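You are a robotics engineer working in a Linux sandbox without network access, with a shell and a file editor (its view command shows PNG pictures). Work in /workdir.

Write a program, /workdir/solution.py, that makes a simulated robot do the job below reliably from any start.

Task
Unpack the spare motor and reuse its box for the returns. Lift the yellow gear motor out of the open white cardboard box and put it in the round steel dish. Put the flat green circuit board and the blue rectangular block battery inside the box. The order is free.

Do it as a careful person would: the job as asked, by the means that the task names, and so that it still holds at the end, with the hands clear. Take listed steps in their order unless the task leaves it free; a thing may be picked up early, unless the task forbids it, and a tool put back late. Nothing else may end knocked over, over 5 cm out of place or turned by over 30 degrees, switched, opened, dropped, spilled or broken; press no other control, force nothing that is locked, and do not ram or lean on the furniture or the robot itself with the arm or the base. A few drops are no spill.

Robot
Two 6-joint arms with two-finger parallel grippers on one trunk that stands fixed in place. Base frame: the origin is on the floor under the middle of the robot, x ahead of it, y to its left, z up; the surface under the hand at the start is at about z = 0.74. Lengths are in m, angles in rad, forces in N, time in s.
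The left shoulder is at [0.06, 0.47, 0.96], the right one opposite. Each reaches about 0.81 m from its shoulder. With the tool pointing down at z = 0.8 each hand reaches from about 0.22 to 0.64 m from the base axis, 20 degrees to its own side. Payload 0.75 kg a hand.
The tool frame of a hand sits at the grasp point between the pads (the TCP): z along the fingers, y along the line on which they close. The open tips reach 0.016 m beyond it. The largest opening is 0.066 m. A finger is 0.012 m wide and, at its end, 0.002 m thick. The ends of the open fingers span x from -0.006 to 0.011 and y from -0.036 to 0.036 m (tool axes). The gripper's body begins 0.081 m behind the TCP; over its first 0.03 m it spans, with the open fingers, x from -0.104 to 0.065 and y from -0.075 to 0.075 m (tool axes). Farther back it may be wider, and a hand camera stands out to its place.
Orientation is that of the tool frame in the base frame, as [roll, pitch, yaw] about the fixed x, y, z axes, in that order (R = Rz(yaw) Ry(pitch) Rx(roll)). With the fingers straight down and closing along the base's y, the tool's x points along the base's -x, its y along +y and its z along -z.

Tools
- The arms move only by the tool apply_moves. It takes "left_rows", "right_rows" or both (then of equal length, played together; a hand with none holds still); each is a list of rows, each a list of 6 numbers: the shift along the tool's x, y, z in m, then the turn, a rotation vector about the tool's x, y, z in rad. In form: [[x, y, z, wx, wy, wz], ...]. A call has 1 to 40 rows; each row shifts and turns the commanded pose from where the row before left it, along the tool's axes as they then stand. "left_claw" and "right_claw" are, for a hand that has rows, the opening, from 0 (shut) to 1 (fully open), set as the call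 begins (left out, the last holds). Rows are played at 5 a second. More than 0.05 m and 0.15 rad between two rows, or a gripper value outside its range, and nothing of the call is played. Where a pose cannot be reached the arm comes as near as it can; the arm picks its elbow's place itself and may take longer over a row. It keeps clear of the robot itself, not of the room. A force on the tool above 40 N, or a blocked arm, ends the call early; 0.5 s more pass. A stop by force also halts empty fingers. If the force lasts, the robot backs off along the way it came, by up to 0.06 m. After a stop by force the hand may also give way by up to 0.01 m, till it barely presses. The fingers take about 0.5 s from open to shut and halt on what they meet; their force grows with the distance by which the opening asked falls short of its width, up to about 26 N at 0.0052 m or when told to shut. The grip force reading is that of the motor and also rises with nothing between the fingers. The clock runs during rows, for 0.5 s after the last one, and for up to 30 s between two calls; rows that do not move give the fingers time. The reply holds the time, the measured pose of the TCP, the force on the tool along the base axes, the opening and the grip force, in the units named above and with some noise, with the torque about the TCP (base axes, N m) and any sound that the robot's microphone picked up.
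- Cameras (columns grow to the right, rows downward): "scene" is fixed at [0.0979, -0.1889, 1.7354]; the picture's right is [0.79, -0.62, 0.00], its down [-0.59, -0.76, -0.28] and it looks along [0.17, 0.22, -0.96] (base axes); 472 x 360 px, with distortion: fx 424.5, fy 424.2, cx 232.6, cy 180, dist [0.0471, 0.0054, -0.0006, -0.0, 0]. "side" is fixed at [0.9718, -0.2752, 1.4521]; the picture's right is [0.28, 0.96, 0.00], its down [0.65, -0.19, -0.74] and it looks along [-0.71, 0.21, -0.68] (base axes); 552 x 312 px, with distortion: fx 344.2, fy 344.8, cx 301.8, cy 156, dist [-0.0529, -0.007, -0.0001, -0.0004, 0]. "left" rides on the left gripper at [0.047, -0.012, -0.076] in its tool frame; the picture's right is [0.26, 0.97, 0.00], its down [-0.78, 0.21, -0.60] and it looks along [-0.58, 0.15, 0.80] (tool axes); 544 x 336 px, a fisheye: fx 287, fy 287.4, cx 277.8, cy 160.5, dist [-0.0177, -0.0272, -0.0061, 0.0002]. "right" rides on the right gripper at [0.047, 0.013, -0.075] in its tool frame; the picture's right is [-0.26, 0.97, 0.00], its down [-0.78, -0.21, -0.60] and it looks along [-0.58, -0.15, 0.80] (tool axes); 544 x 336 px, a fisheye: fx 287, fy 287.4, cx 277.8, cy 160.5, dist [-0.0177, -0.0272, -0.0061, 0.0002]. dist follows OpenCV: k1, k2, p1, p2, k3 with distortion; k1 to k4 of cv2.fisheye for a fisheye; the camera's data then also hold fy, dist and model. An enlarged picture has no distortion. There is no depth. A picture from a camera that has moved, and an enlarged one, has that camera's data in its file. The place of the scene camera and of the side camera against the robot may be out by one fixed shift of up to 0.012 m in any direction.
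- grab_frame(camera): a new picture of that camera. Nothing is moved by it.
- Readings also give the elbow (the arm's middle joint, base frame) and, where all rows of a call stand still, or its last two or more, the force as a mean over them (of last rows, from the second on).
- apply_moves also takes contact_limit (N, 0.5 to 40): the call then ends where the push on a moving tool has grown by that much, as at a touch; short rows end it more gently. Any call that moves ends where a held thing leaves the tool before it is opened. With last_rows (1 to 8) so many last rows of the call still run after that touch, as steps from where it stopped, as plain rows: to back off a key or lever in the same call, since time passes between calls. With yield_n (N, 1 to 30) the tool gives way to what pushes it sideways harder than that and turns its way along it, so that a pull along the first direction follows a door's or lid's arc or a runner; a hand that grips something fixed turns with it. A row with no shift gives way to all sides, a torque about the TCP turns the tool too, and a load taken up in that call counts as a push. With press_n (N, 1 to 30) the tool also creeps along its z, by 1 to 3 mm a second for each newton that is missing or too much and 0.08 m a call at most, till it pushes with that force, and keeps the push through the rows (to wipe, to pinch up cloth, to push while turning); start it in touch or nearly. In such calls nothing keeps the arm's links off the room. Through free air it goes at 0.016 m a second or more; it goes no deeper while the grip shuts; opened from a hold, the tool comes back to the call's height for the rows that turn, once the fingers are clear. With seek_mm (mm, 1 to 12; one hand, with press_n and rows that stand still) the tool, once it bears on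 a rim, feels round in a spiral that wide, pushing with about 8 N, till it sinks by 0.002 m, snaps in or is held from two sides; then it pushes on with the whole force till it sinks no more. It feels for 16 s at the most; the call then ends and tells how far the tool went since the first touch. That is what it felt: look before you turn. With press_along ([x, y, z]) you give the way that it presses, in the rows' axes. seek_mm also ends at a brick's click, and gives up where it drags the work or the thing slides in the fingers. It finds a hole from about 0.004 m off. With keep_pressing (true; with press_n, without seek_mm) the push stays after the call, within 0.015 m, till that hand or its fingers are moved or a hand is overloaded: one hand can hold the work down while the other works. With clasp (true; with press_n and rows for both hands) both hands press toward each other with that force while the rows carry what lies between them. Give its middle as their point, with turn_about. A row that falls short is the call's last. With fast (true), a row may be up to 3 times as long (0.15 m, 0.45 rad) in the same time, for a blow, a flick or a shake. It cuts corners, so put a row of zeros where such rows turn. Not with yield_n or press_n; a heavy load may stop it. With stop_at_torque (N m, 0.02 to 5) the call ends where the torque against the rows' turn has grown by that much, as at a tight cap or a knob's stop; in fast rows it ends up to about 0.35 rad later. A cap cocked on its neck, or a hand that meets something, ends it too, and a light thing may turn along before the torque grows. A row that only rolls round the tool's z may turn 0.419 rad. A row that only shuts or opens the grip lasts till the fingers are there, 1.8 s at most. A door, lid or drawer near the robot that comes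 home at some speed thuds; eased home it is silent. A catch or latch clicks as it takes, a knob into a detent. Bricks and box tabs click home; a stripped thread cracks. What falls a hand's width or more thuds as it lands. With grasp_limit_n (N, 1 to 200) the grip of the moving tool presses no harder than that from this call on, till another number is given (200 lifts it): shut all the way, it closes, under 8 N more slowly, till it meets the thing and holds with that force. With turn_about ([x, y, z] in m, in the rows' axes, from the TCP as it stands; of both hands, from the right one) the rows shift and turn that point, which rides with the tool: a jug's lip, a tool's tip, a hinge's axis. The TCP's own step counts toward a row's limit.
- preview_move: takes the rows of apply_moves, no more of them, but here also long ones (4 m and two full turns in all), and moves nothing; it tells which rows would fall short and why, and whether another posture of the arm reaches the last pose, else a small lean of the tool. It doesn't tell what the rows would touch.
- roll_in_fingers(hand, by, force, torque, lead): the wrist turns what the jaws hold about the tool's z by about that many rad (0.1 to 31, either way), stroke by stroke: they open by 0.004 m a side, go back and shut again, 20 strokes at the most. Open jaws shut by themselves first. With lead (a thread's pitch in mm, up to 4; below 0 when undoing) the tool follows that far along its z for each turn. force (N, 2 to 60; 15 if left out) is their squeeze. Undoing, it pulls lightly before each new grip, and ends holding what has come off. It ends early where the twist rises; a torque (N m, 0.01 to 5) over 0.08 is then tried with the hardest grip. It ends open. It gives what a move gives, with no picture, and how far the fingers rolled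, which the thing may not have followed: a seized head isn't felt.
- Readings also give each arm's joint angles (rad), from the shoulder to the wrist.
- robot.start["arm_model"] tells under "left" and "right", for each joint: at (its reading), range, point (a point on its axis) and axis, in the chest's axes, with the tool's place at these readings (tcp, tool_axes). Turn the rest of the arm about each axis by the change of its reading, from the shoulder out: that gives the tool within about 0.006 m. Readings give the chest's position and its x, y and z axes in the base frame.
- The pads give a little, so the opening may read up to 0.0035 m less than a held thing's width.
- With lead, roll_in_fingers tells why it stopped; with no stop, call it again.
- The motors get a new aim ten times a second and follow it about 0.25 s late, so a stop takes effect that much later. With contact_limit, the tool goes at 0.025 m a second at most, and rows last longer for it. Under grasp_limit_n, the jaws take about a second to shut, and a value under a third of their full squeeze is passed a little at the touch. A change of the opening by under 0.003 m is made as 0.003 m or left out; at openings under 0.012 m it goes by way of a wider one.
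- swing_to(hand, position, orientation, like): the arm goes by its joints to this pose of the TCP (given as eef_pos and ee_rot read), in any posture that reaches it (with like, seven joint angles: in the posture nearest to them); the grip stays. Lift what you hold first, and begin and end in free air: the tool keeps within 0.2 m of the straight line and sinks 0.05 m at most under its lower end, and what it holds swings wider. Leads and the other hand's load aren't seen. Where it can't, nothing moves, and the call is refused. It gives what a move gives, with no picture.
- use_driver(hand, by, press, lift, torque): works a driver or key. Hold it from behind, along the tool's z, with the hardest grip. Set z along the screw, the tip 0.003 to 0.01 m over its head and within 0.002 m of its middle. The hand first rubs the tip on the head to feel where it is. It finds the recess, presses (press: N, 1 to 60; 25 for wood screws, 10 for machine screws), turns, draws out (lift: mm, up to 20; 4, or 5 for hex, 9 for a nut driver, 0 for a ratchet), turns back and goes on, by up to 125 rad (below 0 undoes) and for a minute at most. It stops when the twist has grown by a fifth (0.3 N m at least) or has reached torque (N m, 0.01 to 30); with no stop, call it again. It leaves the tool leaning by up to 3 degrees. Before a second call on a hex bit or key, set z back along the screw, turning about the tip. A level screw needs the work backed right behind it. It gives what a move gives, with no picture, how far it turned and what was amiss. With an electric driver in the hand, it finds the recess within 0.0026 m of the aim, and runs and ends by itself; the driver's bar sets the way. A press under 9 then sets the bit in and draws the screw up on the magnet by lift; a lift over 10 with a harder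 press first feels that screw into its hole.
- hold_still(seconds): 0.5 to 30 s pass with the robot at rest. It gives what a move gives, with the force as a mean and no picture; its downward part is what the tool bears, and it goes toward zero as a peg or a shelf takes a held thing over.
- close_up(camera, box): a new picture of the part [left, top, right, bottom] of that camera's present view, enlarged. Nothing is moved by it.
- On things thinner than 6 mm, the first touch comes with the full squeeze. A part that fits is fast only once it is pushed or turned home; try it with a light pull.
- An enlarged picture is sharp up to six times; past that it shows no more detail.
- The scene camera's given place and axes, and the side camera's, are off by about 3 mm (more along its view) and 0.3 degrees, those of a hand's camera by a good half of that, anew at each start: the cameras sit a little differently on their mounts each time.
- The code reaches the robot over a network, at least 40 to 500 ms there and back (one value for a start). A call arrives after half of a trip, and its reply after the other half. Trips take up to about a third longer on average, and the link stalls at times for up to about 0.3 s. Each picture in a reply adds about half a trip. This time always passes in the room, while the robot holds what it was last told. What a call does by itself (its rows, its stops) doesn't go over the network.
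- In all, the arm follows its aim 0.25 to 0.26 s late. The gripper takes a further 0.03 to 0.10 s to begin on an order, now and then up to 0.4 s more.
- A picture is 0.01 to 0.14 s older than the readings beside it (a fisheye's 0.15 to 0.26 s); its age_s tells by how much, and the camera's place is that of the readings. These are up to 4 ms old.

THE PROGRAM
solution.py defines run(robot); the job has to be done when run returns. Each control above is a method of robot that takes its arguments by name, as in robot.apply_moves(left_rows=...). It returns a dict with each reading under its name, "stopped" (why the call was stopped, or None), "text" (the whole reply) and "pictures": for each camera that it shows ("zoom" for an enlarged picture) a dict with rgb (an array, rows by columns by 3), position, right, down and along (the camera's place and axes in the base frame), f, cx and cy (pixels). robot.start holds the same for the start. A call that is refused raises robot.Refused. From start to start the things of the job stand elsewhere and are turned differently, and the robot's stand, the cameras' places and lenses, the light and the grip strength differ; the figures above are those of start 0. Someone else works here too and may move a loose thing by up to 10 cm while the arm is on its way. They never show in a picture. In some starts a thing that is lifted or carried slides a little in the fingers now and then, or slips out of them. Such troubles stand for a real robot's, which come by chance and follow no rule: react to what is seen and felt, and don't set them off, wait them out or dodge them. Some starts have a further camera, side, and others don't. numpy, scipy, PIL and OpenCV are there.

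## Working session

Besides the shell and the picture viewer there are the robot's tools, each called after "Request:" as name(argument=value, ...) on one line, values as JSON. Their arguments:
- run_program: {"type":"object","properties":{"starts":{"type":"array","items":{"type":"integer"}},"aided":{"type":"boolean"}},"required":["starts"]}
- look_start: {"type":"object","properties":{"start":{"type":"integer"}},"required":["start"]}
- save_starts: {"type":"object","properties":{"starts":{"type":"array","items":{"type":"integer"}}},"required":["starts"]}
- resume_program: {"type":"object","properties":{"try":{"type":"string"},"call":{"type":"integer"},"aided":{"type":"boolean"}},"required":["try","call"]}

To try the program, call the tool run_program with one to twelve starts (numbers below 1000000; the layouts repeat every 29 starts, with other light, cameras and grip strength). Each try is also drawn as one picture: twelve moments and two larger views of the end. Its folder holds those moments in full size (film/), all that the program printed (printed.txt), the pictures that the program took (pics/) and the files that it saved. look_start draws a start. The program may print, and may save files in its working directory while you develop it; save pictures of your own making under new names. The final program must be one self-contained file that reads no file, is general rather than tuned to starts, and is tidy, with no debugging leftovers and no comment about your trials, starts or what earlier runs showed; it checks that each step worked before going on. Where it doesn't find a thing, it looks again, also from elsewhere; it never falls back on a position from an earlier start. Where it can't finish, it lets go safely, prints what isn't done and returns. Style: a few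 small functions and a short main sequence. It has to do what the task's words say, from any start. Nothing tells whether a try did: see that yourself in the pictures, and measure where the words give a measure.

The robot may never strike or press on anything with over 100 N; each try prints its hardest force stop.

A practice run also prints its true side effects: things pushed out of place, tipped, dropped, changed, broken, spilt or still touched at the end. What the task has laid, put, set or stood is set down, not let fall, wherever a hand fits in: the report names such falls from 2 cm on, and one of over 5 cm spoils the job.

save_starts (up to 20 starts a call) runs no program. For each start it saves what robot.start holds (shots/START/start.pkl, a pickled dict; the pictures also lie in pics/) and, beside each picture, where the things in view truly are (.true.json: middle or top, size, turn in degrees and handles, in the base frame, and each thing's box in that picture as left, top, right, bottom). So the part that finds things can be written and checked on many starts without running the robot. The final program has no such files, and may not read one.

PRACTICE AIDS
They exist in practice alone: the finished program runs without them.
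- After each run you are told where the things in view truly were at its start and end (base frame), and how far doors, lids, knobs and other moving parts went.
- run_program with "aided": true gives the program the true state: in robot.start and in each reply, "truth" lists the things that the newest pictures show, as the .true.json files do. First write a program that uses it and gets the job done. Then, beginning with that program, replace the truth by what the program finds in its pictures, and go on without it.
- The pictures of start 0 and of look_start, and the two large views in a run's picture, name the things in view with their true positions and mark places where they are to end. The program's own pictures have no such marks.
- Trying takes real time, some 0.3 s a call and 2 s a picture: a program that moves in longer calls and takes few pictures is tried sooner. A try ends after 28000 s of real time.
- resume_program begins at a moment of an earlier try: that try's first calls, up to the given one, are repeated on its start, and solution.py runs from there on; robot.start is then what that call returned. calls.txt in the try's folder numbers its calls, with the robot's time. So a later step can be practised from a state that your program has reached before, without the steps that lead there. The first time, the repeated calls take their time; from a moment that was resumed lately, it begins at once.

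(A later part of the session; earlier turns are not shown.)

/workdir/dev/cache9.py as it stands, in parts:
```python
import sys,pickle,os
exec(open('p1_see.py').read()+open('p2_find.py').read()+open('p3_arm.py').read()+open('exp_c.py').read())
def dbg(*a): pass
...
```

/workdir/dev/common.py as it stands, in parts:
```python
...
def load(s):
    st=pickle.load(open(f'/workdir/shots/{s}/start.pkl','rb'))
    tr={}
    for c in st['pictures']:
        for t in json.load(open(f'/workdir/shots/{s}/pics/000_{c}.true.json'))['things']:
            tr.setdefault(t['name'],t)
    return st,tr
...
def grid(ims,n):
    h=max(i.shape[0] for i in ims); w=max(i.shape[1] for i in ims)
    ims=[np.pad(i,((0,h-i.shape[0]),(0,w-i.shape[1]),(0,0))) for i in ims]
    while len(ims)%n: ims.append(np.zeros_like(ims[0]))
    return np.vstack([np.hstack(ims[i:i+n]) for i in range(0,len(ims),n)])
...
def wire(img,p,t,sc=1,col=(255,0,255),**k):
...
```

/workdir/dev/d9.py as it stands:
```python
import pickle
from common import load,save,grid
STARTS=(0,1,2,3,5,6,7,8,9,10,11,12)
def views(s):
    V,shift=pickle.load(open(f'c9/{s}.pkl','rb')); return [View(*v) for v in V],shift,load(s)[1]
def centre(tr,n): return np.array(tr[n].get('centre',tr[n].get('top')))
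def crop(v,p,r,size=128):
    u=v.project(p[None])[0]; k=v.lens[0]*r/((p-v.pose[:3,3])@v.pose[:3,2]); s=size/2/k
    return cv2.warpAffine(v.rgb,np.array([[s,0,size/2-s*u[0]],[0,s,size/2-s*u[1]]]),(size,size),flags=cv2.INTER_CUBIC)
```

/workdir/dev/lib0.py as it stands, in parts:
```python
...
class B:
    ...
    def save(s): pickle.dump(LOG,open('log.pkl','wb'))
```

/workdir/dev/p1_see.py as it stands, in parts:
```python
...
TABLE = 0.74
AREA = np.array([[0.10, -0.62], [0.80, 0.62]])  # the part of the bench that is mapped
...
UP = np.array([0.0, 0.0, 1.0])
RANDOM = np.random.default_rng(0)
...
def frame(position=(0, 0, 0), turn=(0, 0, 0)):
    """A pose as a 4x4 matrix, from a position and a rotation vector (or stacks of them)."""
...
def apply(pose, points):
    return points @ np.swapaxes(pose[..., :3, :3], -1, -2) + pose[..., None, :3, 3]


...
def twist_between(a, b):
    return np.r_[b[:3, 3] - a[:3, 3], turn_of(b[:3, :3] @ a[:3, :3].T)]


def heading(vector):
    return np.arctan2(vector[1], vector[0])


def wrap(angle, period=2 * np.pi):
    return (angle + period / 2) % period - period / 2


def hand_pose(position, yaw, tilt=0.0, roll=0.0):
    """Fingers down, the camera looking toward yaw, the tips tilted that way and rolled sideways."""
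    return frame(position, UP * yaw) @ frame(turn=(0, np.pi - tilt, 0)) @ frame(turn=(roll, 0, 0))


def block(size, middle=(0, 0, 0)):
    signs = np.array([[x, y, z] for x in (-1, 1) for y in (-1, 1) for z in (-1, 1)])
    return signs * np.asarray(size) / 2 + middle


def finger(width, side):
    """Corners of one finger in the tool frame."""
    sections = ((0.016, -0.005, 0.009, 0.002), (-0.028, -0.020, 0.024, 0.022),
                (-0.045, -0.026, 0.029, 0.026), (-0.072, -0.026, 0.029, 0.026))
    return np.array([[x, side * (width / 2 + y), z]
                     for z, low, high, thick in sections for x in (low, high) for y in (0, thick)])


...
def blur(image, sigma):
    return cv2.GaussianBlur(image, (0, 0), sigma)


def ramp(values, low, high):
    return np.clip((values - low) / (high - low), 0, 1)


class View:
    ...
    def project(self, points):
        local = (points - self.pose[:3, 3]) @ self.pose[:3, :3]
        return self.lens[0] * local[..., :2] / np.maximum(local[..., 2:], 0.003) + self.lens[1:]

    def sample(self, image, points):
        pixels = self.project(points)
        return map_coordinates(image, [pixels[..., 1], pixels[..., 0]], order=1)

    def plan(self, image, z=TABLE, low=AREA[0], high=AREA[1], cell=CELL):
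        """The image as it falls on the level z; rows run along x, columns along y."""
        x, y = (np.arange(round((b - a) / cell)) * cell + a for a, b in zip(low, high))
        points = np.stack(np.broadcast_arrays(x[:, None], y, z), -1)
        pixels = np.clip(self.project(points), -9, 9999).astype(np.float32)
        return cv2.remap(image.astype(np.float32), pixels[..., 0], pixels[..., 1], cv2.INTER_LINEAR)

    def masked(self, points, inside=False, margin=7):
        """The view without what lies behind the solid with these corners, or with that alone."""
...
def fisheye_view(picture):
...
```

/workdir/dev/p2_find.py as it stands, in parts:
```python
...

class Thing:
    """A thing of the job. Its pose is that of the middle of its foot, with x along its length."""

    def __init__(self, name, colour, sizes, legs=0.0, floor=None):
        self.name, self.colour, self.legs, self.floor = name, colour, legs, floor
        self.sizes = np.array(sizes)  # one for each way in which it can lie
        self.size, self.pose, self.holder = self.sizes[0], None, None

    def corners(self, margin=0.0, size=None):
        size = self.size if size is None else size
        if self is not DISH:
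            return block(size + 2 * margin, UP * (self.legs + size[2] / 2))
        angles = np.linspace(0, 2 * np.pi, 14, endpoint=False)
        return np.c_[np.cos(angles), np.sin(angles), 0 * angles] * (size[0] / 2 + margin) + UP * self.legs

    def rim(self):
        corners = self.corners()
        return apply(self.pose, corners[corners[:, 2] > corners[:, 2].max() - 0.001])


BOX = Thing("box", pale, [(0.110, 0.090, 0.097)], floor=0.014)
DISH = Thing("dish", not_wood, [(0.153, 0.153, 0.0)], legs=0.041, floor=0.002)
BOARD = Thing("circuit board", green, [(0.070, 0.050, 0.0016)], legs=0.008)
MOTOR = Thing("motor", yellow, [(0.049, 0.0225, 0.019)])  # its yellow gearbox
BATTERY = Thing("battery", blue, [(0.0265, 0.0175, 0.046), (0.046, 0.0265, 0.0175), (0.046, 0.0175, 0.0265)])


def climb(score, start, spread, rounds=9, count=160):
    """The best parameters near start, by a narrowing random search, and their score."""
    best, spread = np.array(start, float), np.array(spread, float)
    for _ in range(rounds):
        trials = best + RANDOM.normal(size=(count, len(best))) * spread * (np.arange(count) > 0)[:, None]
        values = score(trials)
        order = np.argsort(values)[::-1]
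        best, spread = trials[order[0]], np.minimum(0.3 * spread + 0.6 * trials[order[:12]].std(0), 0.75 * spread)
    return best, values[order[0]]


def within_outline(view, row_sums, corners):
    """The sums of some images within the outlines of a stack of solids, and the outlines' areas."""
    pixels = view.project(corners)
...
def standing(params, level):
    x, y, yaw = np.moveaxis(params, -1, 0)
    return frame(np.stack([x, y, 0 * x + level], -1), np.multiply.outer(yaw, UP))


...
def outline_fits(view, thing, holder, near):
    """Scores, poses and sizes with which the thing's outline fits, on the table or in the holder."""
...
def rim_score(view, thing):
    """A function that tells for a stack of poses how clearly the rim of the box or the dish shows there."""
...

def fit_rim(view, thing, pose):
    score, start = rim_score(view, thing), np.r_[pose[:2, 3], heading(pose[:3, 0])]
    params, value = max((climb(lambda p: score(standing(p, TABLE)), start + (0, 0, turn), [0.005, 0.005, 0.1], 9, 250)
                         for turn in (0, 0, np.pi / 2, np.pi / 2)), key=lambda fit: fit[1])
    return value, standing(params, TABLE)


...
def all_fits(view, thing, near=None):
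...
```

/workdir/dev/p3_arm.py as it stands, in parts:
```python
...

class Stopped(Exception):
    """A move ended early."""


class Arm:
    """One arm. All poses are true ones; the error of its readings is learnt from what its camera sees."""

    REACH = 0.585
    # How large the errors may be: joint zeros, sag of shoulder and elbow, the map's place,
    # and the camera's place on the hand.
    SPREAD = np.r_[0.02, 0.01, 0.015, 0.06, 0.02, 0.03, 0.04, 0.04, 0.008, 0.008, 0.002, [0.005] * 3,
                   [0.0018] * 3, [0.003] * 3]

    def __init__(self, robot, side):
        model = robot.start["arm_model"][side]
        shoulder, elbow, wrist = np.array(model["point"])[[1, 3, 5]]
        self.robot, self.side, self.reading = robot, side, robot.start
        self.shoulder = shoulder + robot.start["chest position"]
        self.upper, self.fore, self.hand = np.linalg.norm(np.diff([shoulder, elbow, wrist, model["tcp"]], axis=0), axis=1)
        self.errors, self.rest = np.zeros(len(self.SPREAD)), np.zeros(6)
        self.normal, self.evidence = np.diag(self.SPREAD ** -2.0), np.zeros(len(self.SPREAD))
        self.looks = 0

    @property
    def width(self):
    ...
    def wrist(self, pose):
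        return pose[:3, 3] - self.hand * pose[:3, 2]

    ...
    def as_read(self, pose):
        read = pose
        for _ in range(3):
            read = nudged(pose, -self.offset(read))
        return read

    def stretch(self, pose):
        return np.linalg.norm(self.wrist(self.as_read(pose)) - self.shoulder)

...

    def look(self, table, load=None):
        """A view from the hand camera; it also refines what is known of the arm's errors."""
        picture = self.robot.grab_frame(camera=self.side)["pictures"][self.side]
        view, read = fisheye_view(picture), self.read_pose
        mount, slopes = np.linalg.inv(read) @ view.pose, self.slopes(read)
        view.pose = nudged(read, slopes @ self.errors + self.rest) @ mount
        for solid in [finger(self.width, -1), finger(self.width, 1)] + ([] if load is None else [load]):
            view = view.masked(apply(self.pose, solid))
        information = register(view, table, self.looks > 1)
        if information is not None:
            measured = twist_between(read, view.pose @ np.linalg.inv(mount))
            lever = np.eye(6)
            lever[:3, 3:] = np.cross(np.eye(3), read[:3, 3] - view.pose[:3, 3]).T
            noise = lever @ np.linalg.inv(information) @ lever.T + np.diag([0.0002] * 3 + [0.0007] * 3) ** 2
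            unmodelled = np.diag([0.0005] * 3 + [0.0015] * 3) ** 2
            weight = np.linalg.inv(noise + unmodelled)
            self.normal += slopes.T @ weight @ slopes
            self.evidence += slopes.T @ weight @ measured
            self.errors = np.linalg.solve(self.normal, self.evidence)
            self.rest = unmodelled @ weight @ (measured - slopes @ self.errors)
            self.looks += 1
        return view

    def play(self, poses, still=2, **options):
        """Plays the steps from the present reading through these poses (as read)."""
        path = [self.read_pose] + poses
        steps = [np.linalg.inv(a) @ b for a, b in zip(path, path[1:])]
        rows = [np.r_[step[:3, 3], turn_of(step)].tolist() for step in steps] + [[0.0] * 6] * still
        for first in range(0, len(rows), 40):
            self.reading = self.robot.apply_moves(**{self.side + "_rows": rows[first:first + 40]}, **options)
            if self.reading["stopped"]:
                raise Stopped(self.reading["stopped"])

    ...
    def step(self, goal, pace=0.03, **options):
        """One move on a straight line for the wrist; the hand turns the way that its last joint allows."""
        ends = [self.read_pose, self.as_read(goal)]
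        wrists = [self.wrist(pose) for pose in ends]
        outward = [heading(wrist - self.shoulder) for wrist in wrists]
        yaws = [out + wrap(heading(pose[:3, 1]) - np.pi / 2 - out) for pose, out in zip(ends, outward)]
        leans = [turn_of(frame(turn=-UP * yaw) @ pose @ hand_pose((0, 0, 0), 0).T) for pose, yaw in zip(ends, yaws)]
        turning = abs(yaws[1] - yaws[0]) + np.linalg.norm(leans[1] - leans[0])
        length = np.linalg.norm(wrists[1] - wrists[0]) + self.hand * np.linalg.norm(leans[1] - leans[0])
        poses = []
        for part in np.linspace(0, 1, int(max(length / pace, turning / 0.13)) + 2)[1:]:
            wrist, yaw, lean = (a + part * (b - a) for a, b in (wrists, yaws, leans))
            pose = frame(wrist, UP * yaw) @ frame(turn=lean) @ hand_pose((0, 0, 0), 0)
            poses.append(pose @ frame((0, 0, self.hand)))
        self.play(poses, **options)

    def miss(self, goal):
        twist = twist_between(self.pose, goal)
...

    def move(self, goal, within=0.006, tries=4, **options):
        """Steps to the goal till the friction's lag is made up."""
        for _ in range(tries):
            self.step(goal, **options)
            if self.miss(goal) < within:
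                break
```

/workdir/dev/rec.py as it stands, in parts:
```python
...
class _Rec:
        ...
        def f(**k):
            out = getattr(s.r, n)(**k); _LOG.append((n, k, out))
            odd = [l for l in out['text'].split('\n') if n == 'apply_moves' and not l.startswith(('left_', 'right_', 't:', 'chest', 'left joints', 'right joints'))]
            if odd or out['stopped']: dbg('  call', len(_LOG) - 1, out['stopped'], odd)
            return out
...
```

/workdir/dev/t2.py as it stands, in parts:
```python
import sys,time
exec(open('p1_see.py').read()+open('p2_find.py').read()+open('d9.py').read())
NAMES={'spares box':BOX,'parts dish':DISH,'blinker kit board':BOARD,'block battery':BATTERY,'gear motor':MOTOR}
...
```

View /workdir/dev/h.png

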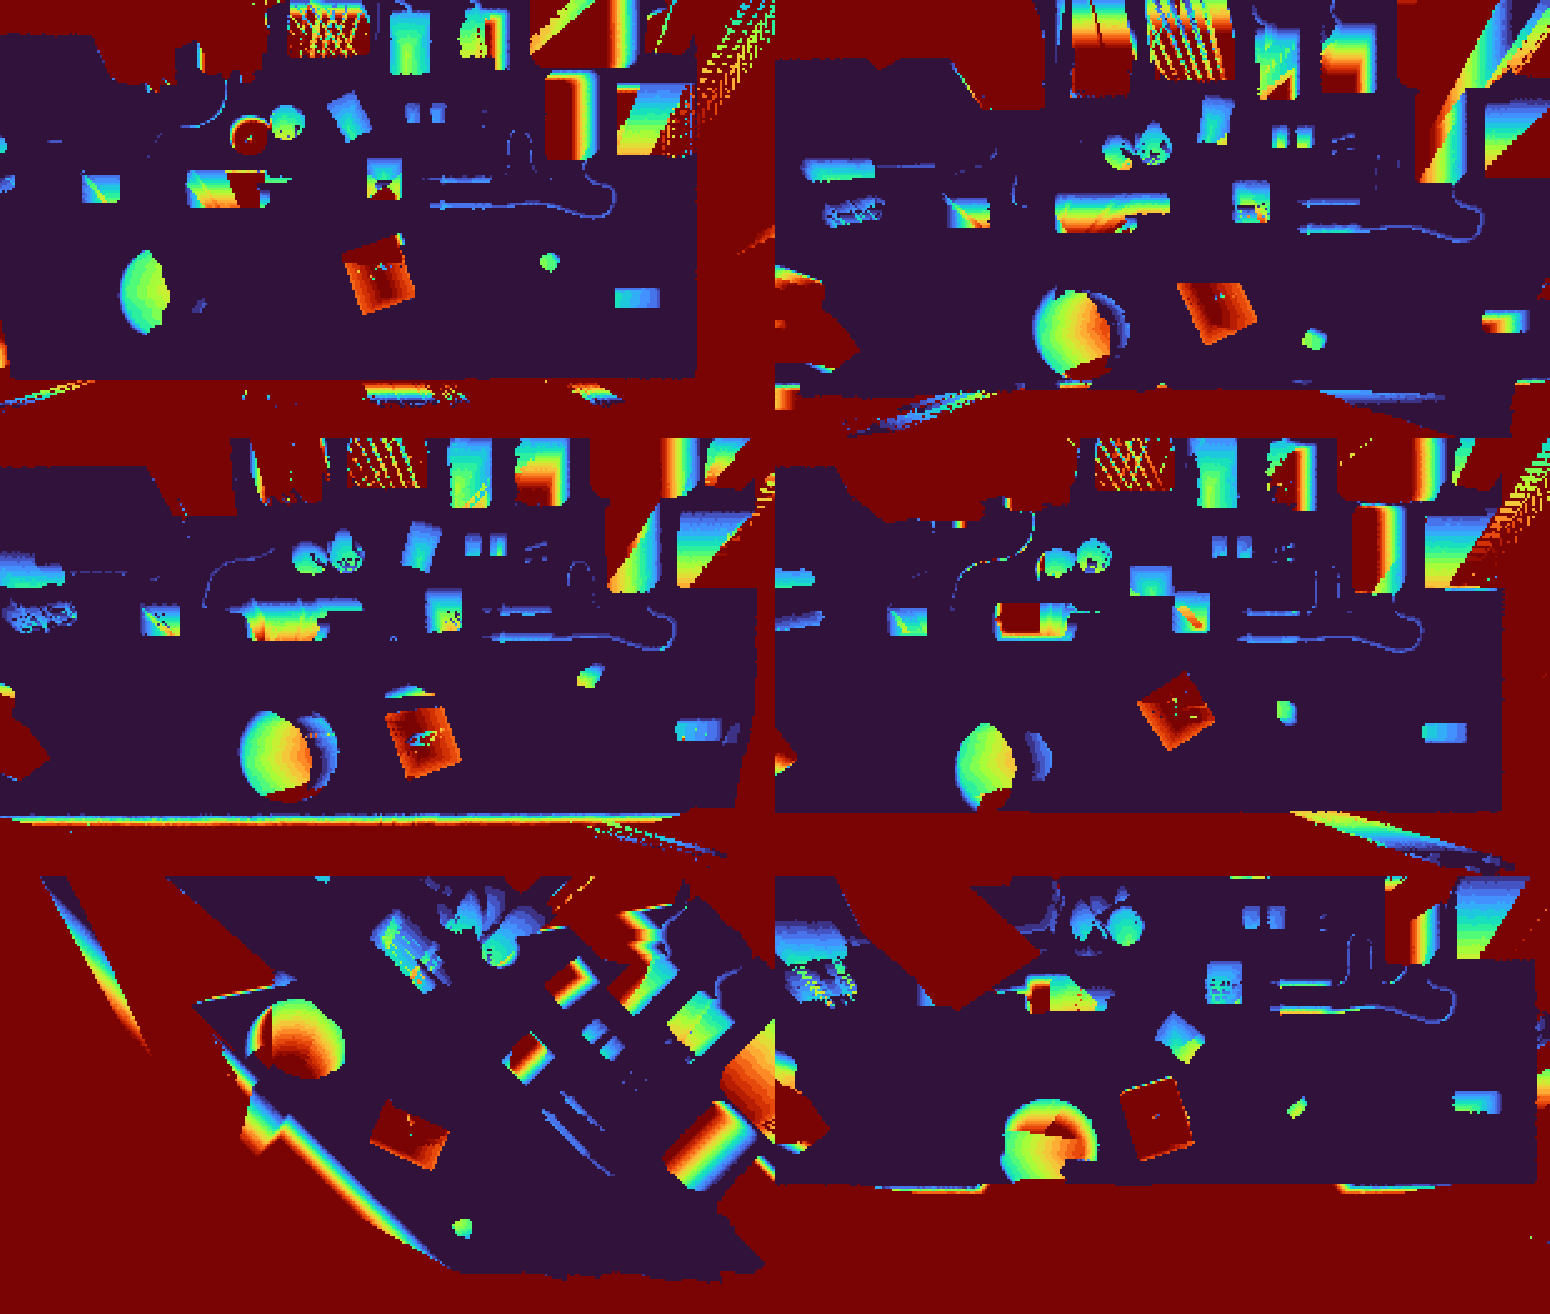

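```bash
cd /workdir/dev; cat > v6.py <<'E'
exec(open('t2.py').read().split("if __name__")[0])
def carve(H,view):
    for h in (BOX,DISH): view=view.masked(apply(h.pose,np.r_[h.corners(),h.corners()*[1,1,0]]),margin=2)
    wood=cv2.erode(((view.wood*view.seen>.9)&(view.light>-.45)).astype(np.float32),np.ones((3,3)))
    for z in np.arange(0,.06,.006):
        H=np.minimum(H,np.where(view.plan(wood,TABLE+z,cell=.004)>.9,z,1))
    return H
ims=[]
for s in (1,7,8,11,9,10):
    V,sh,tr=views(s); H=.06; BOX.pose=DISH.pose=None
    for h in (BOX,DISH): h.pose=all_fits(V[0],h)[0][1]
    for v in V: H=carve(H,v)
    im=cv2.applyColorMap((H/.06*255).astype(np.uint8),cv2.COLORMAP_TURBO)[...,::-1]
    im=cv2.resize(im,None,fx=2,fy=2,interpolation=cv2.INTER_NEAREST)
    ims.append(im[::-1,::-1])
save('h.png',grid(ims,2))
E
python3 v6.py
```

```text
(no output)
```

View /workdir/dev/h.png

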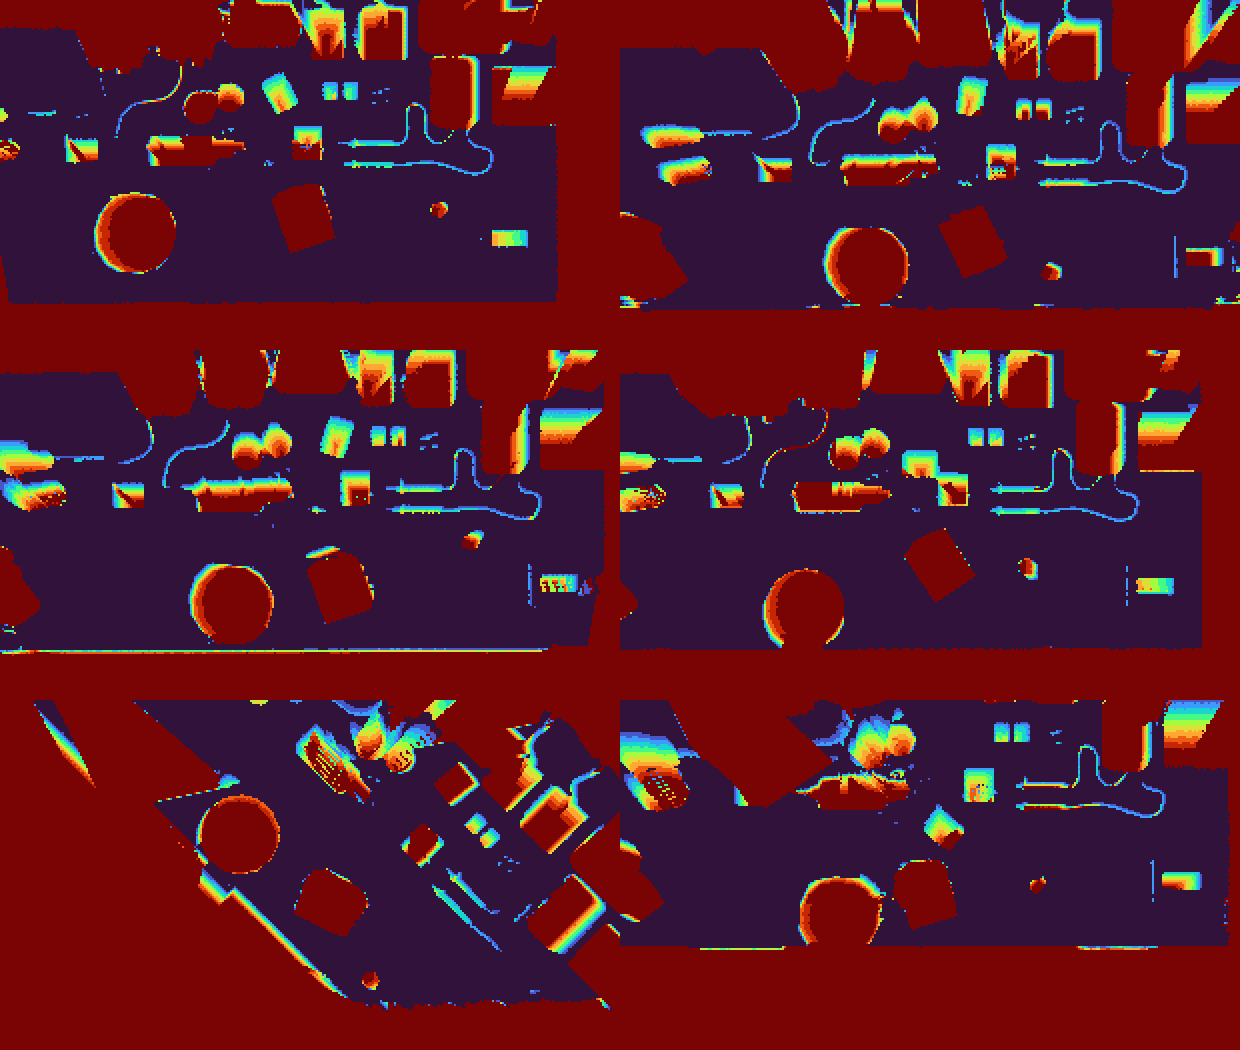

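```bash
cd /workdir/dev
python3 - <<'E'
s=open('p1_see.py').read()
a=s.index('def hand_pose'); b=s.index('def block')
s=s[:a]+'''def hand_pose(position, yaw, tilt=0.0, roll=0.0):
    """Fingers down, the camera looking toward yaw, the tips tilted that way and rolled sideways."""
    roll, tilt, yaw = (np.multiply.outer(angle, axis) for angle, axis in zip((roll, np.pi - tilt, yaw), np.eye(3)))
    return frame(position, yaw) @ frame(turn=tilt) @ frame(turn=roll)


'''+s[b:]
s=s.replace("    return np.arctan2(vector[1], vector[0])","    return np.arctan2(vector[..., 1], vector[..., 0])")
open('p1_see.py','w').write(s)

s=open('p2_find.py').read()
a=s.index('class Thing'); b=s.index('def climb')
s=s[:a]+'''class Thing:
    """A thing of the job. Its pose is that of the middle of its foot, with x along its length."""

    def __init__(self, name, colour, least, sizes, legs=0.0, bite=0.0, floor=0.0, wall=0.0):
        self.name, self.colour = name, colour
        self.least = least            # the score from which a fit counts
        self.sizes = np.array(sizes)  # of its coloured part, one for each way in which it can lie
        self.legs = legs              # how high that part is above its foot
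        self.bite = bite              # at what part of its height the fingertips take it
        self.floor, self.wall = floor, wall
        self.size, self.pose, self.holder = self.sizes[0], None, None

    def corners(self, margin=0.0, size=None):
        size = self.size if size is None else size
        if self is not DISH:
            return block(size + 2 * margin, UP * (self.legs + size[2] / 2))
        angles = np.linspace(0, 2 * np.pi, 14, endpoint=False)
        return np.c_[np.cos(angles), np.sin(angles), 0 * angles] * (size[0] / 2 + margin) + UP * self.legs

    def bulk(self):
        """The corners of all of it."""
        corners = self.corners() * ((1.55, 1.1, 1.2) if self is MOTOR else 1)
        return np.r_[corners, corners * (0.85, 0.85, 0)]

    def rim(self):
        corners = self.corners()
        return apply(self.pose, corners[corners[:, 2] > corners[:, 2].max() - 0.001])

    def inside(self, points):
        """How far within its outline the points lie, seen from above, and how far under its top."""
        local, most = apply(np.linalg.inv(self.pose), points), self.bulk().max(0)
        if self is DISH:
            return most[0] - np.hypot(local[..., 0], local[..., 1]), most[2] - local[..., 2]
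        return (most - abs(local))[..., :2].min(-1), most[2] - local[..., 2]


BOX = Thing("box", pale, 0.5, [(0.110, 0.090, 0.097)], floor=0.014, wall=0.002)
DISH = Thing("dish", not_wood, 0.4, [(0.153, 0.153, 0.0)], legs=0.041, floor=0.002, wall=0.014)
BOARD = Thing("circuit board", green, 0.56, [(0.070, 0.050, 0.0016)], legs=0.008, bite=0.3)
MOTOR = Thing("motor", yellow, 0.45, [(0.049, 0.0225, 0.019)], bite=0.25)
BATTERY = Thing("battery", blue, 0.62, [(0.0265, 0.0175, 0.046), (0.046, 0.0265, 0.0175), (0.046, 0.0175, 0.0265)], bite=0.3)
THINGS = (BOX, DISH, BOARD, MOTOR, BATTERY)


'''+s[b:]
a=s.index('def fit_rim')
s=s[:a]+'''def fit_rim(view, thing, pose, turns=(0, 0, np.pi / 2, np.pi / 2), spread=0.005):
    score, start = rim_score(view, thing), np.r_[pose[:2, 3], heading(pose[:3, 0])]

    def at(params):
        return score(standing(params, TABLE)) - 0.002 * (((params - start)[:, :2] / spread) ** 2).sum(1)
    params, value = max((climb(at, start + (0, 0, turn), [spread, spread, 20 * spread], 9, 250) for turn in turns),
                        key=lambda fit: fit[1])
    return value, standing(params, TABLE)


def motor_middle(view, gearbox):
    """The middle of the whole motor, which lies toward the end with the dark cap and the red wire."""
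    marks = (ramp(view.light, -0.7, -1.2) + 2 * ramp(view.red, 0.3, 0.6)) * view.seen
    spots = np.mgrid[0.0:0.043:0.002, -0.010:0.011:0.002, 0.018:1:1].reshape(3, -1).T
    ways = (gearbox, gearbox @ frame(turn=UP * np.pi))
    return max(ways, key=lambda pose: view.sample(marks, apply(pose, spots)).sum()) @ frame((0.014, 0, 0))


def all_fits(view, thing, near=None):
    fits = []
    for holder in (BOX, DISH):
        if holder.pose is not None and thing not in (BOX, holder):
            if thing is not DISH:
                fits += outline_fits(view.masked(holder.rim(), inside=True, margin=2), thing, holder, near)
            view = view.masked(apply(holder.pose, holder.corners()), margin=2)
    fits += outline_fits(view, thing, None, near)
    if thing in (BOX, DISH):
        fits = [fit_rim(view, thing, fit[1]) + fit[2:] for fit in fits]
    return sorted(fits, key=lambda fit: -fit[0])


def locate(view, thing, near=None):
    """Sets the thing's pose by this view, or to None if it doesn't show there."""
    fits, before = all_fits(view, thing, near), thing.pose
    dbg('   locate', thing.name, [(round(f[0], 2), f[1][:2, 3].round(3).tolist(), f[3] and f[3].name) for f in fits[:3]])  #D
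    thing.pose = thing.holder = None
    if fits and fits[0][0] > thing.least:
        _, thing.pose, thing.size, thing.holder = fits[0]
        if thing is MOTOR:
            thing.pose = motor_middle(view, thing.pose)
        elif before is not None and before[:3, 0] @ thing.pose[:3, 0] < 0:
            thing.pose = thing.pose @ frame(turn=UP * np.pi)
    compare(thing)  #D


def follow_rim(view, holder):
    """Refines the pose of the box or the dish, or sets it to None if the rim isn't there any more."""
    value, pose = fit_rim(view, holder, holder.pose, (0, 0), 0.0025)
    dbg('   rim', holder.name, round(value, 2), (twist_between(holder.pose, pose) * [1e3, 1e3, 0, 0, 0, 57.3])[[0, 1, 5]].round(1))  #D
    holder.pose = pose if value > 0.6 * holder.least else None
    compare(holder)  #D
'''
open('p2_find.py','w').write(s)

s=open('p3_arm.py').read()
s=s.replace('''class Stopped(Exception):
    """A move ended early."""''','''class Trouble(Exception):
    """A step didn't go as planned."""''').replace("raise Stopped(","raise Trouble(")
s=s.replace("REACH = 0.585","REACH = 0.577  # from shoulder to wrist; any straighter and the joints' friction reads as a push")
s=s.replace("        self.looks = 0\n","        self.looks = 0\n        self.load, self.hold = None, None  # the thing in the fingers, and its pose in the tool frame\n")
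s=s.replace("        return pose[:3, 3] - self.hand * pose[:3, 2]","        return pose[..., :3, 3] - self.hand * pose[..., :3, 2]")
s=s.replace("        return np.linalg.norm(self.wrist(self.as_read(pose)) - self.shoulder)","        return np.linalg.norm(self.wrist(pose) - self.shoulder - self.errors[8:11], axis=-1)")
s=s.replace("def look(self, table, load=None):","def look(self, table):")
s=s.replace("""        for solid in [finger(self.width, -1), finger(self.width, 1)] + ([] if load is None else [load]):
""","""        load = [apply(self.hold, self.load.bulk() * 1.1)] if self.load else []
        for solid in [finger(self.width, -1), finger(self.width, 1)] + load:
""")
s=s.replace("            self.looks += 1\n","            self.looks += 1\n        dbg('   look', len(_LOG) - 1, self.side, information is not None, (twist_between(expected, self.pose) * ([1e3] * 3 + [57.3] * 3)).round(1))  #D\n")
s=s.replace("        view, read = fisheye_view(picture), self.read_pose\n","        view, read = fisheye_view(picture), self.read_pose\n        expected = self.pose  #D\n")
s=s.replace("""        self.play(poses, **options)
""","""        self.play(poses, **options)
        dbg('     ', len(_LOG) - 1, self.side, 'to', goal[:3, 3].round(3), 'miss', (twist_between(goal, self.pose) * ([1e3] * 3 + [57.3] * 3)).round(1), self.reading[self.side + '_ft_force'], self.width, round(self.stretch(goal), 3))  #D
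""")
s=s.replace("def move(self, goal, within=0.006, tries=4, **options):","def move(self, goal, within=0.012, tries=3, **options):")
open('p3_arm.py','w').write(s)
E
cat > p4_plan.py <<'E'


# ---------------------------------------------------------------- choosing the hand's poses

GRID = 0.004                         # side of a cell of the clutter map
PAD = np.array([0.002, 0.0, 0.012])  # between the ends of the pads, in the tool frame
BODY = np.concatenate([grid.reshape(3, -1).T for grid in (  # the underside of the gripper and its cameras
    np.mgrid[-0.022:0.022:3j, -0.075:0.075:11j, -0.078:0:1j],
    np.mgrid[0.04:0.064:2j, -0.03:0.03:5j, -0.069:0:1j],
    np.mgrid[-0.12:-0.05:4j, -0.025:0.025:3j, -0.085:0:1j])])


def clutter_map(view):
    """Guessed heights of what stands around, from its width; the floor beside the bench counts as clutter."""
    free = (view.wood * view.seen > 0.5).astype(np.uint8)
    for thing in THINGS:
        if thing.pose is not None:
            cv2.fillConvexPoly(free, cv2.convexHull(view.project(apply(thing.pose, thing.bulk() * 1.1)).astype(np.int32)), 1)
    taken = cv2.morphologyEx((view.plan(free, cell=GRID) < 0.5).astype(np.uint8), cv2.MORPH_CLOSE, np.ones((2, 2)))
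    heights = np.minimum(cv2.distanceTransform(taken, cv2.DIST_L2, 3) * 2 * GRID, 0.05)
    return blur(cv2.dilate(heights, np.ones((9, 9))) * taken, 0.8)


def on_map(image, points):
    return map_coordinates(image, np.moveaxis((points[..., :2] - AREA[0]) / GRID, -1, 0), order=1, mode="nearest")


def opening(thing, holder):
    """How wide the fingers open around the thing; the box's walls leave them little room."""
    return min(thing.size[1] + 0.015, 0.052 if holder is BOX else 0.066)


def hand_cost(bench, arm, hands, thing, holder):
    """How bad each of a stack of hand poses is for work on the thing, on the table or in the holder."""
    width = opening(thing, holder)
    points = apply(hands, np.r_[finger(width, -1), finger(width, 1), BODY])
    depth = np.zeros(points.shape[:-1])
    if holder is None:
        depth = 0.25 * np.maximum(TABLE + on_map(bench.clutter, points) - points[..., 2], 0)
    for other in THINGS:
        if other.pose is not None and other is not thing and other.holder is None:
            within, under = other.inside(points)
            deep = np.minimum(other.wall - within, under - 0.008) if other is holder else np.minimum(within, under) + 0.008
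            depth = np.maximum(depth, deep)
    stretch = arm.stretch(hands)
    twisted = abs(wrap(heading(hands[..., :3, 1]) - np.pi / 2 - heading(arm.wrist(hands) - arm.shoulder)))
    return (depth.max(-1) / 0.003 + depth.sum(-1) / 0.04
            + (np.maximum(stretch - 0.555, 0) / 0.025) ** 2 + np.maximum(stretch - arm.REACH, 0) / 0.001
            + (twisted / 3) ** 2 + 30 * np.maximum(twisted - 2.8, 0))


def tips_at(thing, width, height, along, across, yaw, tilt, roll):
    """Hand poses in the thing's frame, with the lowest fingertip at this height above its foot."""
    hands = hand_pose((0, 0, 0), yaw, tilt, roll)
    lowest = apply(hands, np.r_[finger(width, -1), finger(width, 1)])[..., 2].min(-1)
    pad = hands[..., :3, :3] @ PAD
    hands[..., :3, 3] = np.stack([along - pad[..., 0], across - pad[..., 1], height - lowest], -1)
    return hands


def grasps(thing, params):
    return tips_at(thing, thing.size[1], thing.bite * thing.size[2], *np.moveaxis(params, -1, 0))


def best_grasp(bench, arm, thing, yaw, skew=0.06):
    """The cost and the hand's pose, in the thing's frame, of the best grasp from about this yaw."""
    ideal, slack = np.array([0, 0, yaw, 0, 0]), np.array([thing.size[0] / 6 if thing is BOARD else 0.003, 0.002, skew, 0.45, 0.04])

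    def score(params):
        steep = 40 * np.maximum(abs(params[:, 3] - 0.3) - 0.42, 0)
        hands = thing.pose @ grasps(thing, params)
        return -(((params - ideal) / slack) ** 2).sum(1) - steep - hand_cost(bench, arm, hands, thing, thing.holder)
    params, value = climb(score, ideal, np.minimum(slack, 0.6), 12, 250)
    return -value, grasps(thing, params)


def set_down_poses(thing, params, level):
    """Poses of the thing, leaning a little, with its lowest corner on the level; and what that lean costs."""
    lean = frame(turn=np.c_[params[:, 3:], 0 * params[:, 0]]) @ standing(params[:, :3] * (0, 0, 1), 0)
    rise = -apply(lean, thing.bulk())[..., 2].min(-1)
    lean[:, :3, 3] = np.c_[params[:, :2], level + rise]
    return lean, (rise / 0.005) ** 2 + (params[:, 3:] ** 2).sum(1) / 0.25 ** 2


def best_delivery(bench, arm, thing, hold, holder):
    """The cost and the hand's pose, in the holder's frame, of the best way to set the thing down in it."""
    middle = np.r_[holder.pose[:2, 3], heading(holder.pose[:3, 0]) + np.pi / 2]
    level = TABLE + holder.floor - (thing.legs if holder is BOX else 0)
    slack = np.array([0.004, 0.004, 0.05] if holder is BOX else [0.012, 0.012, 9.0])

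    def score(params):
        poses, cost = set_down_poses(thing, params, level)
        off = params[:, :3] - middle
        off[:, 2] = wrap(off[:, 2], np.pi)
        jut = np.maximum(holder.wall + 0.003 - holder.inside(apply(poses, thing.bulk()))[0].min(-1), 0) / 0.002
        return -cost - jut - ((off / slack) ** 2).sum(1) - hand_cost(bench, arm, poses @ np.linalg.inv(hold), thing, holder)
    params, value = max((climb(score, [*middle + (0, 0, turn), 0, 0], [*np.minimum(slack, 0.8), 0.1, 0.1], 10, 200)
                         for turn in (0, np.pi)), key=lambda fit: fit[1])
    return -value, np.linalg.inv(holder.pose) @ set_down_poses(thing, params[None], level)[0][0] @ np.linalg.inv(hold)


def best_relay(bench, arm, taker, thing):
    """The hand's pose for setting its load down on a free spot where the taker can grasp it from straight above."""
    room = cv2.distanceTransform((bench.clutter < 0.003).astype(np.uint8), cv2.DIST_L2, 3) * GRID
    upright = grasps(thing, np.array([[0, 0, 0, 0, 0], [0, 0, np.pi, 0, 0]]))

    def score(params):
        poses, cost = set_down_poses(thing, params, TABLE)
        spots, corners = standing(params[:, :3], TABLE), apply(poses, thing.bulk())
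        gap = on_map(room, corners).min(-1)
        for other in THINGS:
            if other.pose is not None and other is not thing:
                gap = np.minimum(gap, -other.inside(corners)[0].max(-1))
        cost += (np.maximum(0.05 - gap, 0) / 0.018) ** 2 + 2 * np.linalg.norm(params[:, :2] - arm.pose[:2, 3], axis=1)
        cost += np.minimum(*(hand_cost(bench, taker, spots @ grasp, thing, None) for grasp in upright))
        return -cost - hand_cost(bench, arm, poses @ np.linalg.inv(arm.hold), thing, None)
    starts = RANDOM.uniform([0.17, -0.35, -np.pi, 0, 0], [0.55, 0.35, np.pi, 0, 0], (3000, 5))
    params, value = max((climb(score, start, [0.02, 0.02, 0.3, 0.08, 0.08], 9, 120)
                         for start in starts[np.argsort(-score(starts))[:5]]), key=lambda fit: fit[1])
    dbg('  relay', round(-value, 1), params.round(3))  #D
    return set_down_poses(thing, params[None], TABLE)[0][0] @ np.linalg.inv(arm.hold)
E
cat > t3.py <<'E'
import sys,time
exec(open('p1_see.py').read()+open('p2_find.py').read()+open('p3_arm.py').read()+open('p4_plan.py').read()+open('d9.py').read())
def dbg(*a):
    if 'relay' in a[0]: print(*a)
def compare(t): pass
class B: pass
def desc(arm,h):
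    z=h[:3,2]; return '%s st%.3f tilt%2.0f'%(arm.side[0],arm.stretch(h),np.degrees(np.arccos(-z[2])))
ims=[]
for s in map(int,sys.argv[1:]) if len(sys.argv)>1 else STARTS:
    V,sh,tr=views(s); R=B(); R.start=load(s)[0]; b=B(); b.arms=[Arm(R,h) for h in('left','right')]
    for a in b.arms: a.errors[8:11]=sh
    for t in THINGS: t.pose=None
    for t in THINGS: locate(V[0],t)
    b.clutter=clutter_map(V[0]); t0=time.time(); ims.append(cv2.resize(cv2.applyColorMap((b.clutter/.06*255).astype(np.uint8),cv2.COLORMAP_TURBO)[::-1,::-1,::-1],None,fx=2,fy=2))
    for th,ho in ((MOTOR,DISH),(BOARD,BOX),(BATTERY,BOX)):
        o=[]
        for a in b.arms:
            c,g=min((best_grasp(b,a,th,y) for y in (0,np.pi)),key=lambda x:x[0])
            if c>150: continue
            d,p=best_delivery(b,a,th,np.linalg.inv(g),ho)
            e='%s c%.1f al%.0f'%(desc(a,th.pose@g),c,g[0,3]*1e3)
            if th is BOARD:
                c2,g2=min((best_grasp(b,a,th,y,9) for y in (0,np.pi)),key=lambda x:x[0]); e+=' [turn %.0f c%.1f %s]'%(np.degrees(wrap(heading(g2[:3,1])-np.pi/2,np.pi)),c2,desc(a,th.pose@g2)[2:])
            o.append(e+' -> %.1f %s'%(d,desc(a,ho.pose@p)[2:]))
        print(s,th.name[-5:],' | '.join(o))
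save('h.png',grid(ims[:6],2))
E
time python3 t3.py
```

```text
0 motor l st0.577 tilt35 c26.8 al-7 -> 0.0 st0.298 tilt35 | r st0.477 tilt 0 c0.0 al-2 -> 1.9 st0.571 tilt13
0 board r st0.577 tilt36 c4.6 al-9 [turn -16 c2.3 st0.570 tilt35] -> 7.3 st0.438 tilt14
0 ttery l st0.586 tilt62 c46.1 al11 -> 14.4 st0.577 tilt32 | r st0.336 tilt 0 c0.1 al2 -> 0.0 st0.481 tilt 0
1 motor l st0.554 tilt 0 c0.0 al-2 -> 0.0 st0.311 tilt 0 | r st0.558 tilt 7 c0.2 al0 -> 163.3 st0.667 tilt43
1 board l st0.580 tilt46 c46.6 al-35 [turn -63 c2.5 st0.568 tilt38] -> 15.9 st0.490 tilt27 | r st0.577 tilt58 c29.9 al-34 [turn 16 c22.3 st0.577 tilt49] -> 20.9 st0.524 tilt28
1 ttery r st0.389 tilt 0 c0.0 al2 -> 0.2 st0.559 tilt 3
2 motor l st0.577 tilt16 c3.0 al1 -> 0.0 st0.342 tilt16 | r st0.480 tilt 1 c0.2 al2 -> 5.0 st0.577 tilt23
2 board l st0.577 tilt36 c3.5 al-8 [turn -61 c0.7 st0.560 tilt20] -> 9.0 st0.577 tilt17 | r st0.568 tilt33 c2.0 al-7 [turn 11 c1.6 st0.564 tilt30] -> 6.2 st0.468 tilt13
2 ttery r st0.339 tilt 0 c0.0 al2 -> 0.2 st0.477 tilt 0
3 motor l st0.539 tilt 0 c0.0 al-2 -> 0.0 st0.338 tilt 0 | r st0.544 tilt 0 c0.0 al2 -> 29.9 st0.577 tilt46
3 board l st0.638 tilt50 c125.2 al30 [turn 65 c31.7 st0.577 tilt64] -> 18.0 st0.426 tilt29 | r st0.577 tilt41 c7.9 al-19 [turn -33 c3.6 st0.577 tilt34] -> 11.6 st0.474 tilt18
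3 ttery l st0.601 tilt65 c56.4 al15 -> 15.1 st0.438 tilt36 | r st0.361 tilt 1 c0.1 al2 -> 0.0 st0.543 tilt 1
5 motor l st0.557 tilt 3 c0.2 al1 -> 0.0 st0.302 tilt 3 | r st0.507 tilt 0 c0.1 al2 -> 37.5 st0.577 tilt43
5 board l st0.577 tilt36 c4.6 al12 [turn 34 c1.9 st0.566 tilt33] -> 7.2 st0.542 tilt15 | r st0.615 tilt53 c94.1 al-25 [turn -58 c15.5 st0.577 tilt51] -> 20.4 st0.521 tilt30
5 ttery r st0.355 tilt 0 c0.0 al2 -> 0.1 st0.506 tilt 0
6 motor l st0.504 tilt 0 c0.0 al-2 -> 0.0 st0.303 tilt 0 | r st0.560 tilt 5 c0.3 al1 -> 82.4 st0.614 tilt46
6 board l st0.560 tilt20 c0.6 al3 [turn -2 c0.6 st0.560 tilt20] -> 1.9 st0.475 tilt 9
6 ttery l st0.577 tilt41 c3.9 al-7 -> 2.3 st0.431 tilt23 | r st0.433 tilt 1 c0.2 al2 -> 0.2 st0.557 tilt 2
7 motor l st0.571 tilt13 c0.7 al-1 -> 0.0 st0.356 tilt13 | r st0.453 tilt 1 c0.1 al-2 -> 1.8 st0.570 tilt13
7 board l st0.584 tilt59 c52.3 al55 [turn -38 c27.1 st0.577 tilt56] -> 21.2 st0.478 tilt32 | r st0.575 tilt36 c2.8 al8 [turn 45 c1.2 st0.563 tilt27] -> 7.4 st0.432 tilt14
7 ttery l st0.577 tilt60 c37.0 al10 -> 9.3 st0.543 tilt24 | r st0.294 tilt 0 c0.0 al2 -> 0.1 st0.454 tilt 0
8 motor l st0.558 tilt12 c0.2 al-1 -> 0.0 st0.353 tilt12 | r st0.488 tilt 0 c0.1 al-2 -> 4.4 st0.577 tilt22
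8 board l st0.577 tilt56 c37.1 al51 [turn -20 c24.6 st0.577 tilt57] -> 20.0 st0.469 tilt27 | r st0.577 tilt47 c29.5 al25 [turn 55 c4.2 st0.577 tilt36] -> 15.2 st0.480 tilt26
8 ttery r st0.389 tilt 0 c0.1 al2 -> 0.1 st0.491 tilt 1
9 motor l st0.574 tilt13 c0.9 al-1 -> 0.0 st0.531 tilt13 | r st0.546 tilt 1 c0.2 al2 -> 41.3 st0.586 tilt46
9 board r st0.574 tilt18 c1.4 al3 [turn 67 c0.2 st0.558 tilt11] -> 1.7 st0.537 tilt 8
9 ttery l st0.560 tilt17 c0.5 al2 -> 0.1 st0.557 tilt17 | r st0.394 tilt 1 c0.1 al2 -> 0.2 st0.546 tilt 1
10 motor l st0.557 tilt 8 c0.1 al0 -> 0.0 st0.392 tilt 8 | r st0.562 tilt11 c0.4 al0 -> 12.5 st0.577 tilt34
10 board l st0.612 tilt42 c82.1 al5 [turn 52 c8.7 st0.577 tilt41] -> 14.1 st0.501 tilt24 | r st0.537 tilt31 c5.0 al-11 [turn 29 c1.7 st0.563 tilt30] -> 5.5 st0.563 tilt14
10 ttery l st0.598 tilt65 c53.0 al15 -> 11.4 st0.501 tilt28 | r st0.442 tilt 1 c0.2 al-2 -> 0.6 st0.563 tilt 7
11 motor l st0.558 tilt 6 c0.1 al-1 -> 0.0 st0.296 tilt 6 | r st0.546 tilt 0 c0.1 al2 -> 37.8 st0.581 tilt34
11 board l st0.577 tilt41 c9.2 al16 [turn 48 c2.0 st0.566 tilt34] -> 11.4 st0.517 tilt19 | r st0.577 tilt43 c17.6 al-29 [turn -48 c3.3 st0.577 tilt35] -> 13.8 st0.487 tilt20
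11 ttery l st0.613 tilt54 c91.7 al-9 -> 7.7 st0.512 tilt26 | r st0.409 tilt 0 c0.1 al2 -> 0.2 st0.543 tilt 0
12 motor l st0.581 tilt29 c43.2 al4 -> 0.0 st0.484 tilt29 | r st0.529 tilt 0 c0.0 al-2 -> 66.5 st0.608 tilt44
12 board r st0.577 tilt29 c7.9 al4 [turn 79 c0.4 st0.559 tilt14] -> 5.3 st0.487 tilt14
12 ttery l st0.577 tilt44 c8.7 al-9 -> 8.5 st0.577 tilt27 | r st0.292 tilt 1 c0.2 al-2 -> 0.0 st0.534 tilt 1
real	1m14.298s
user	1m12.320s
sys	0m1.560s
```

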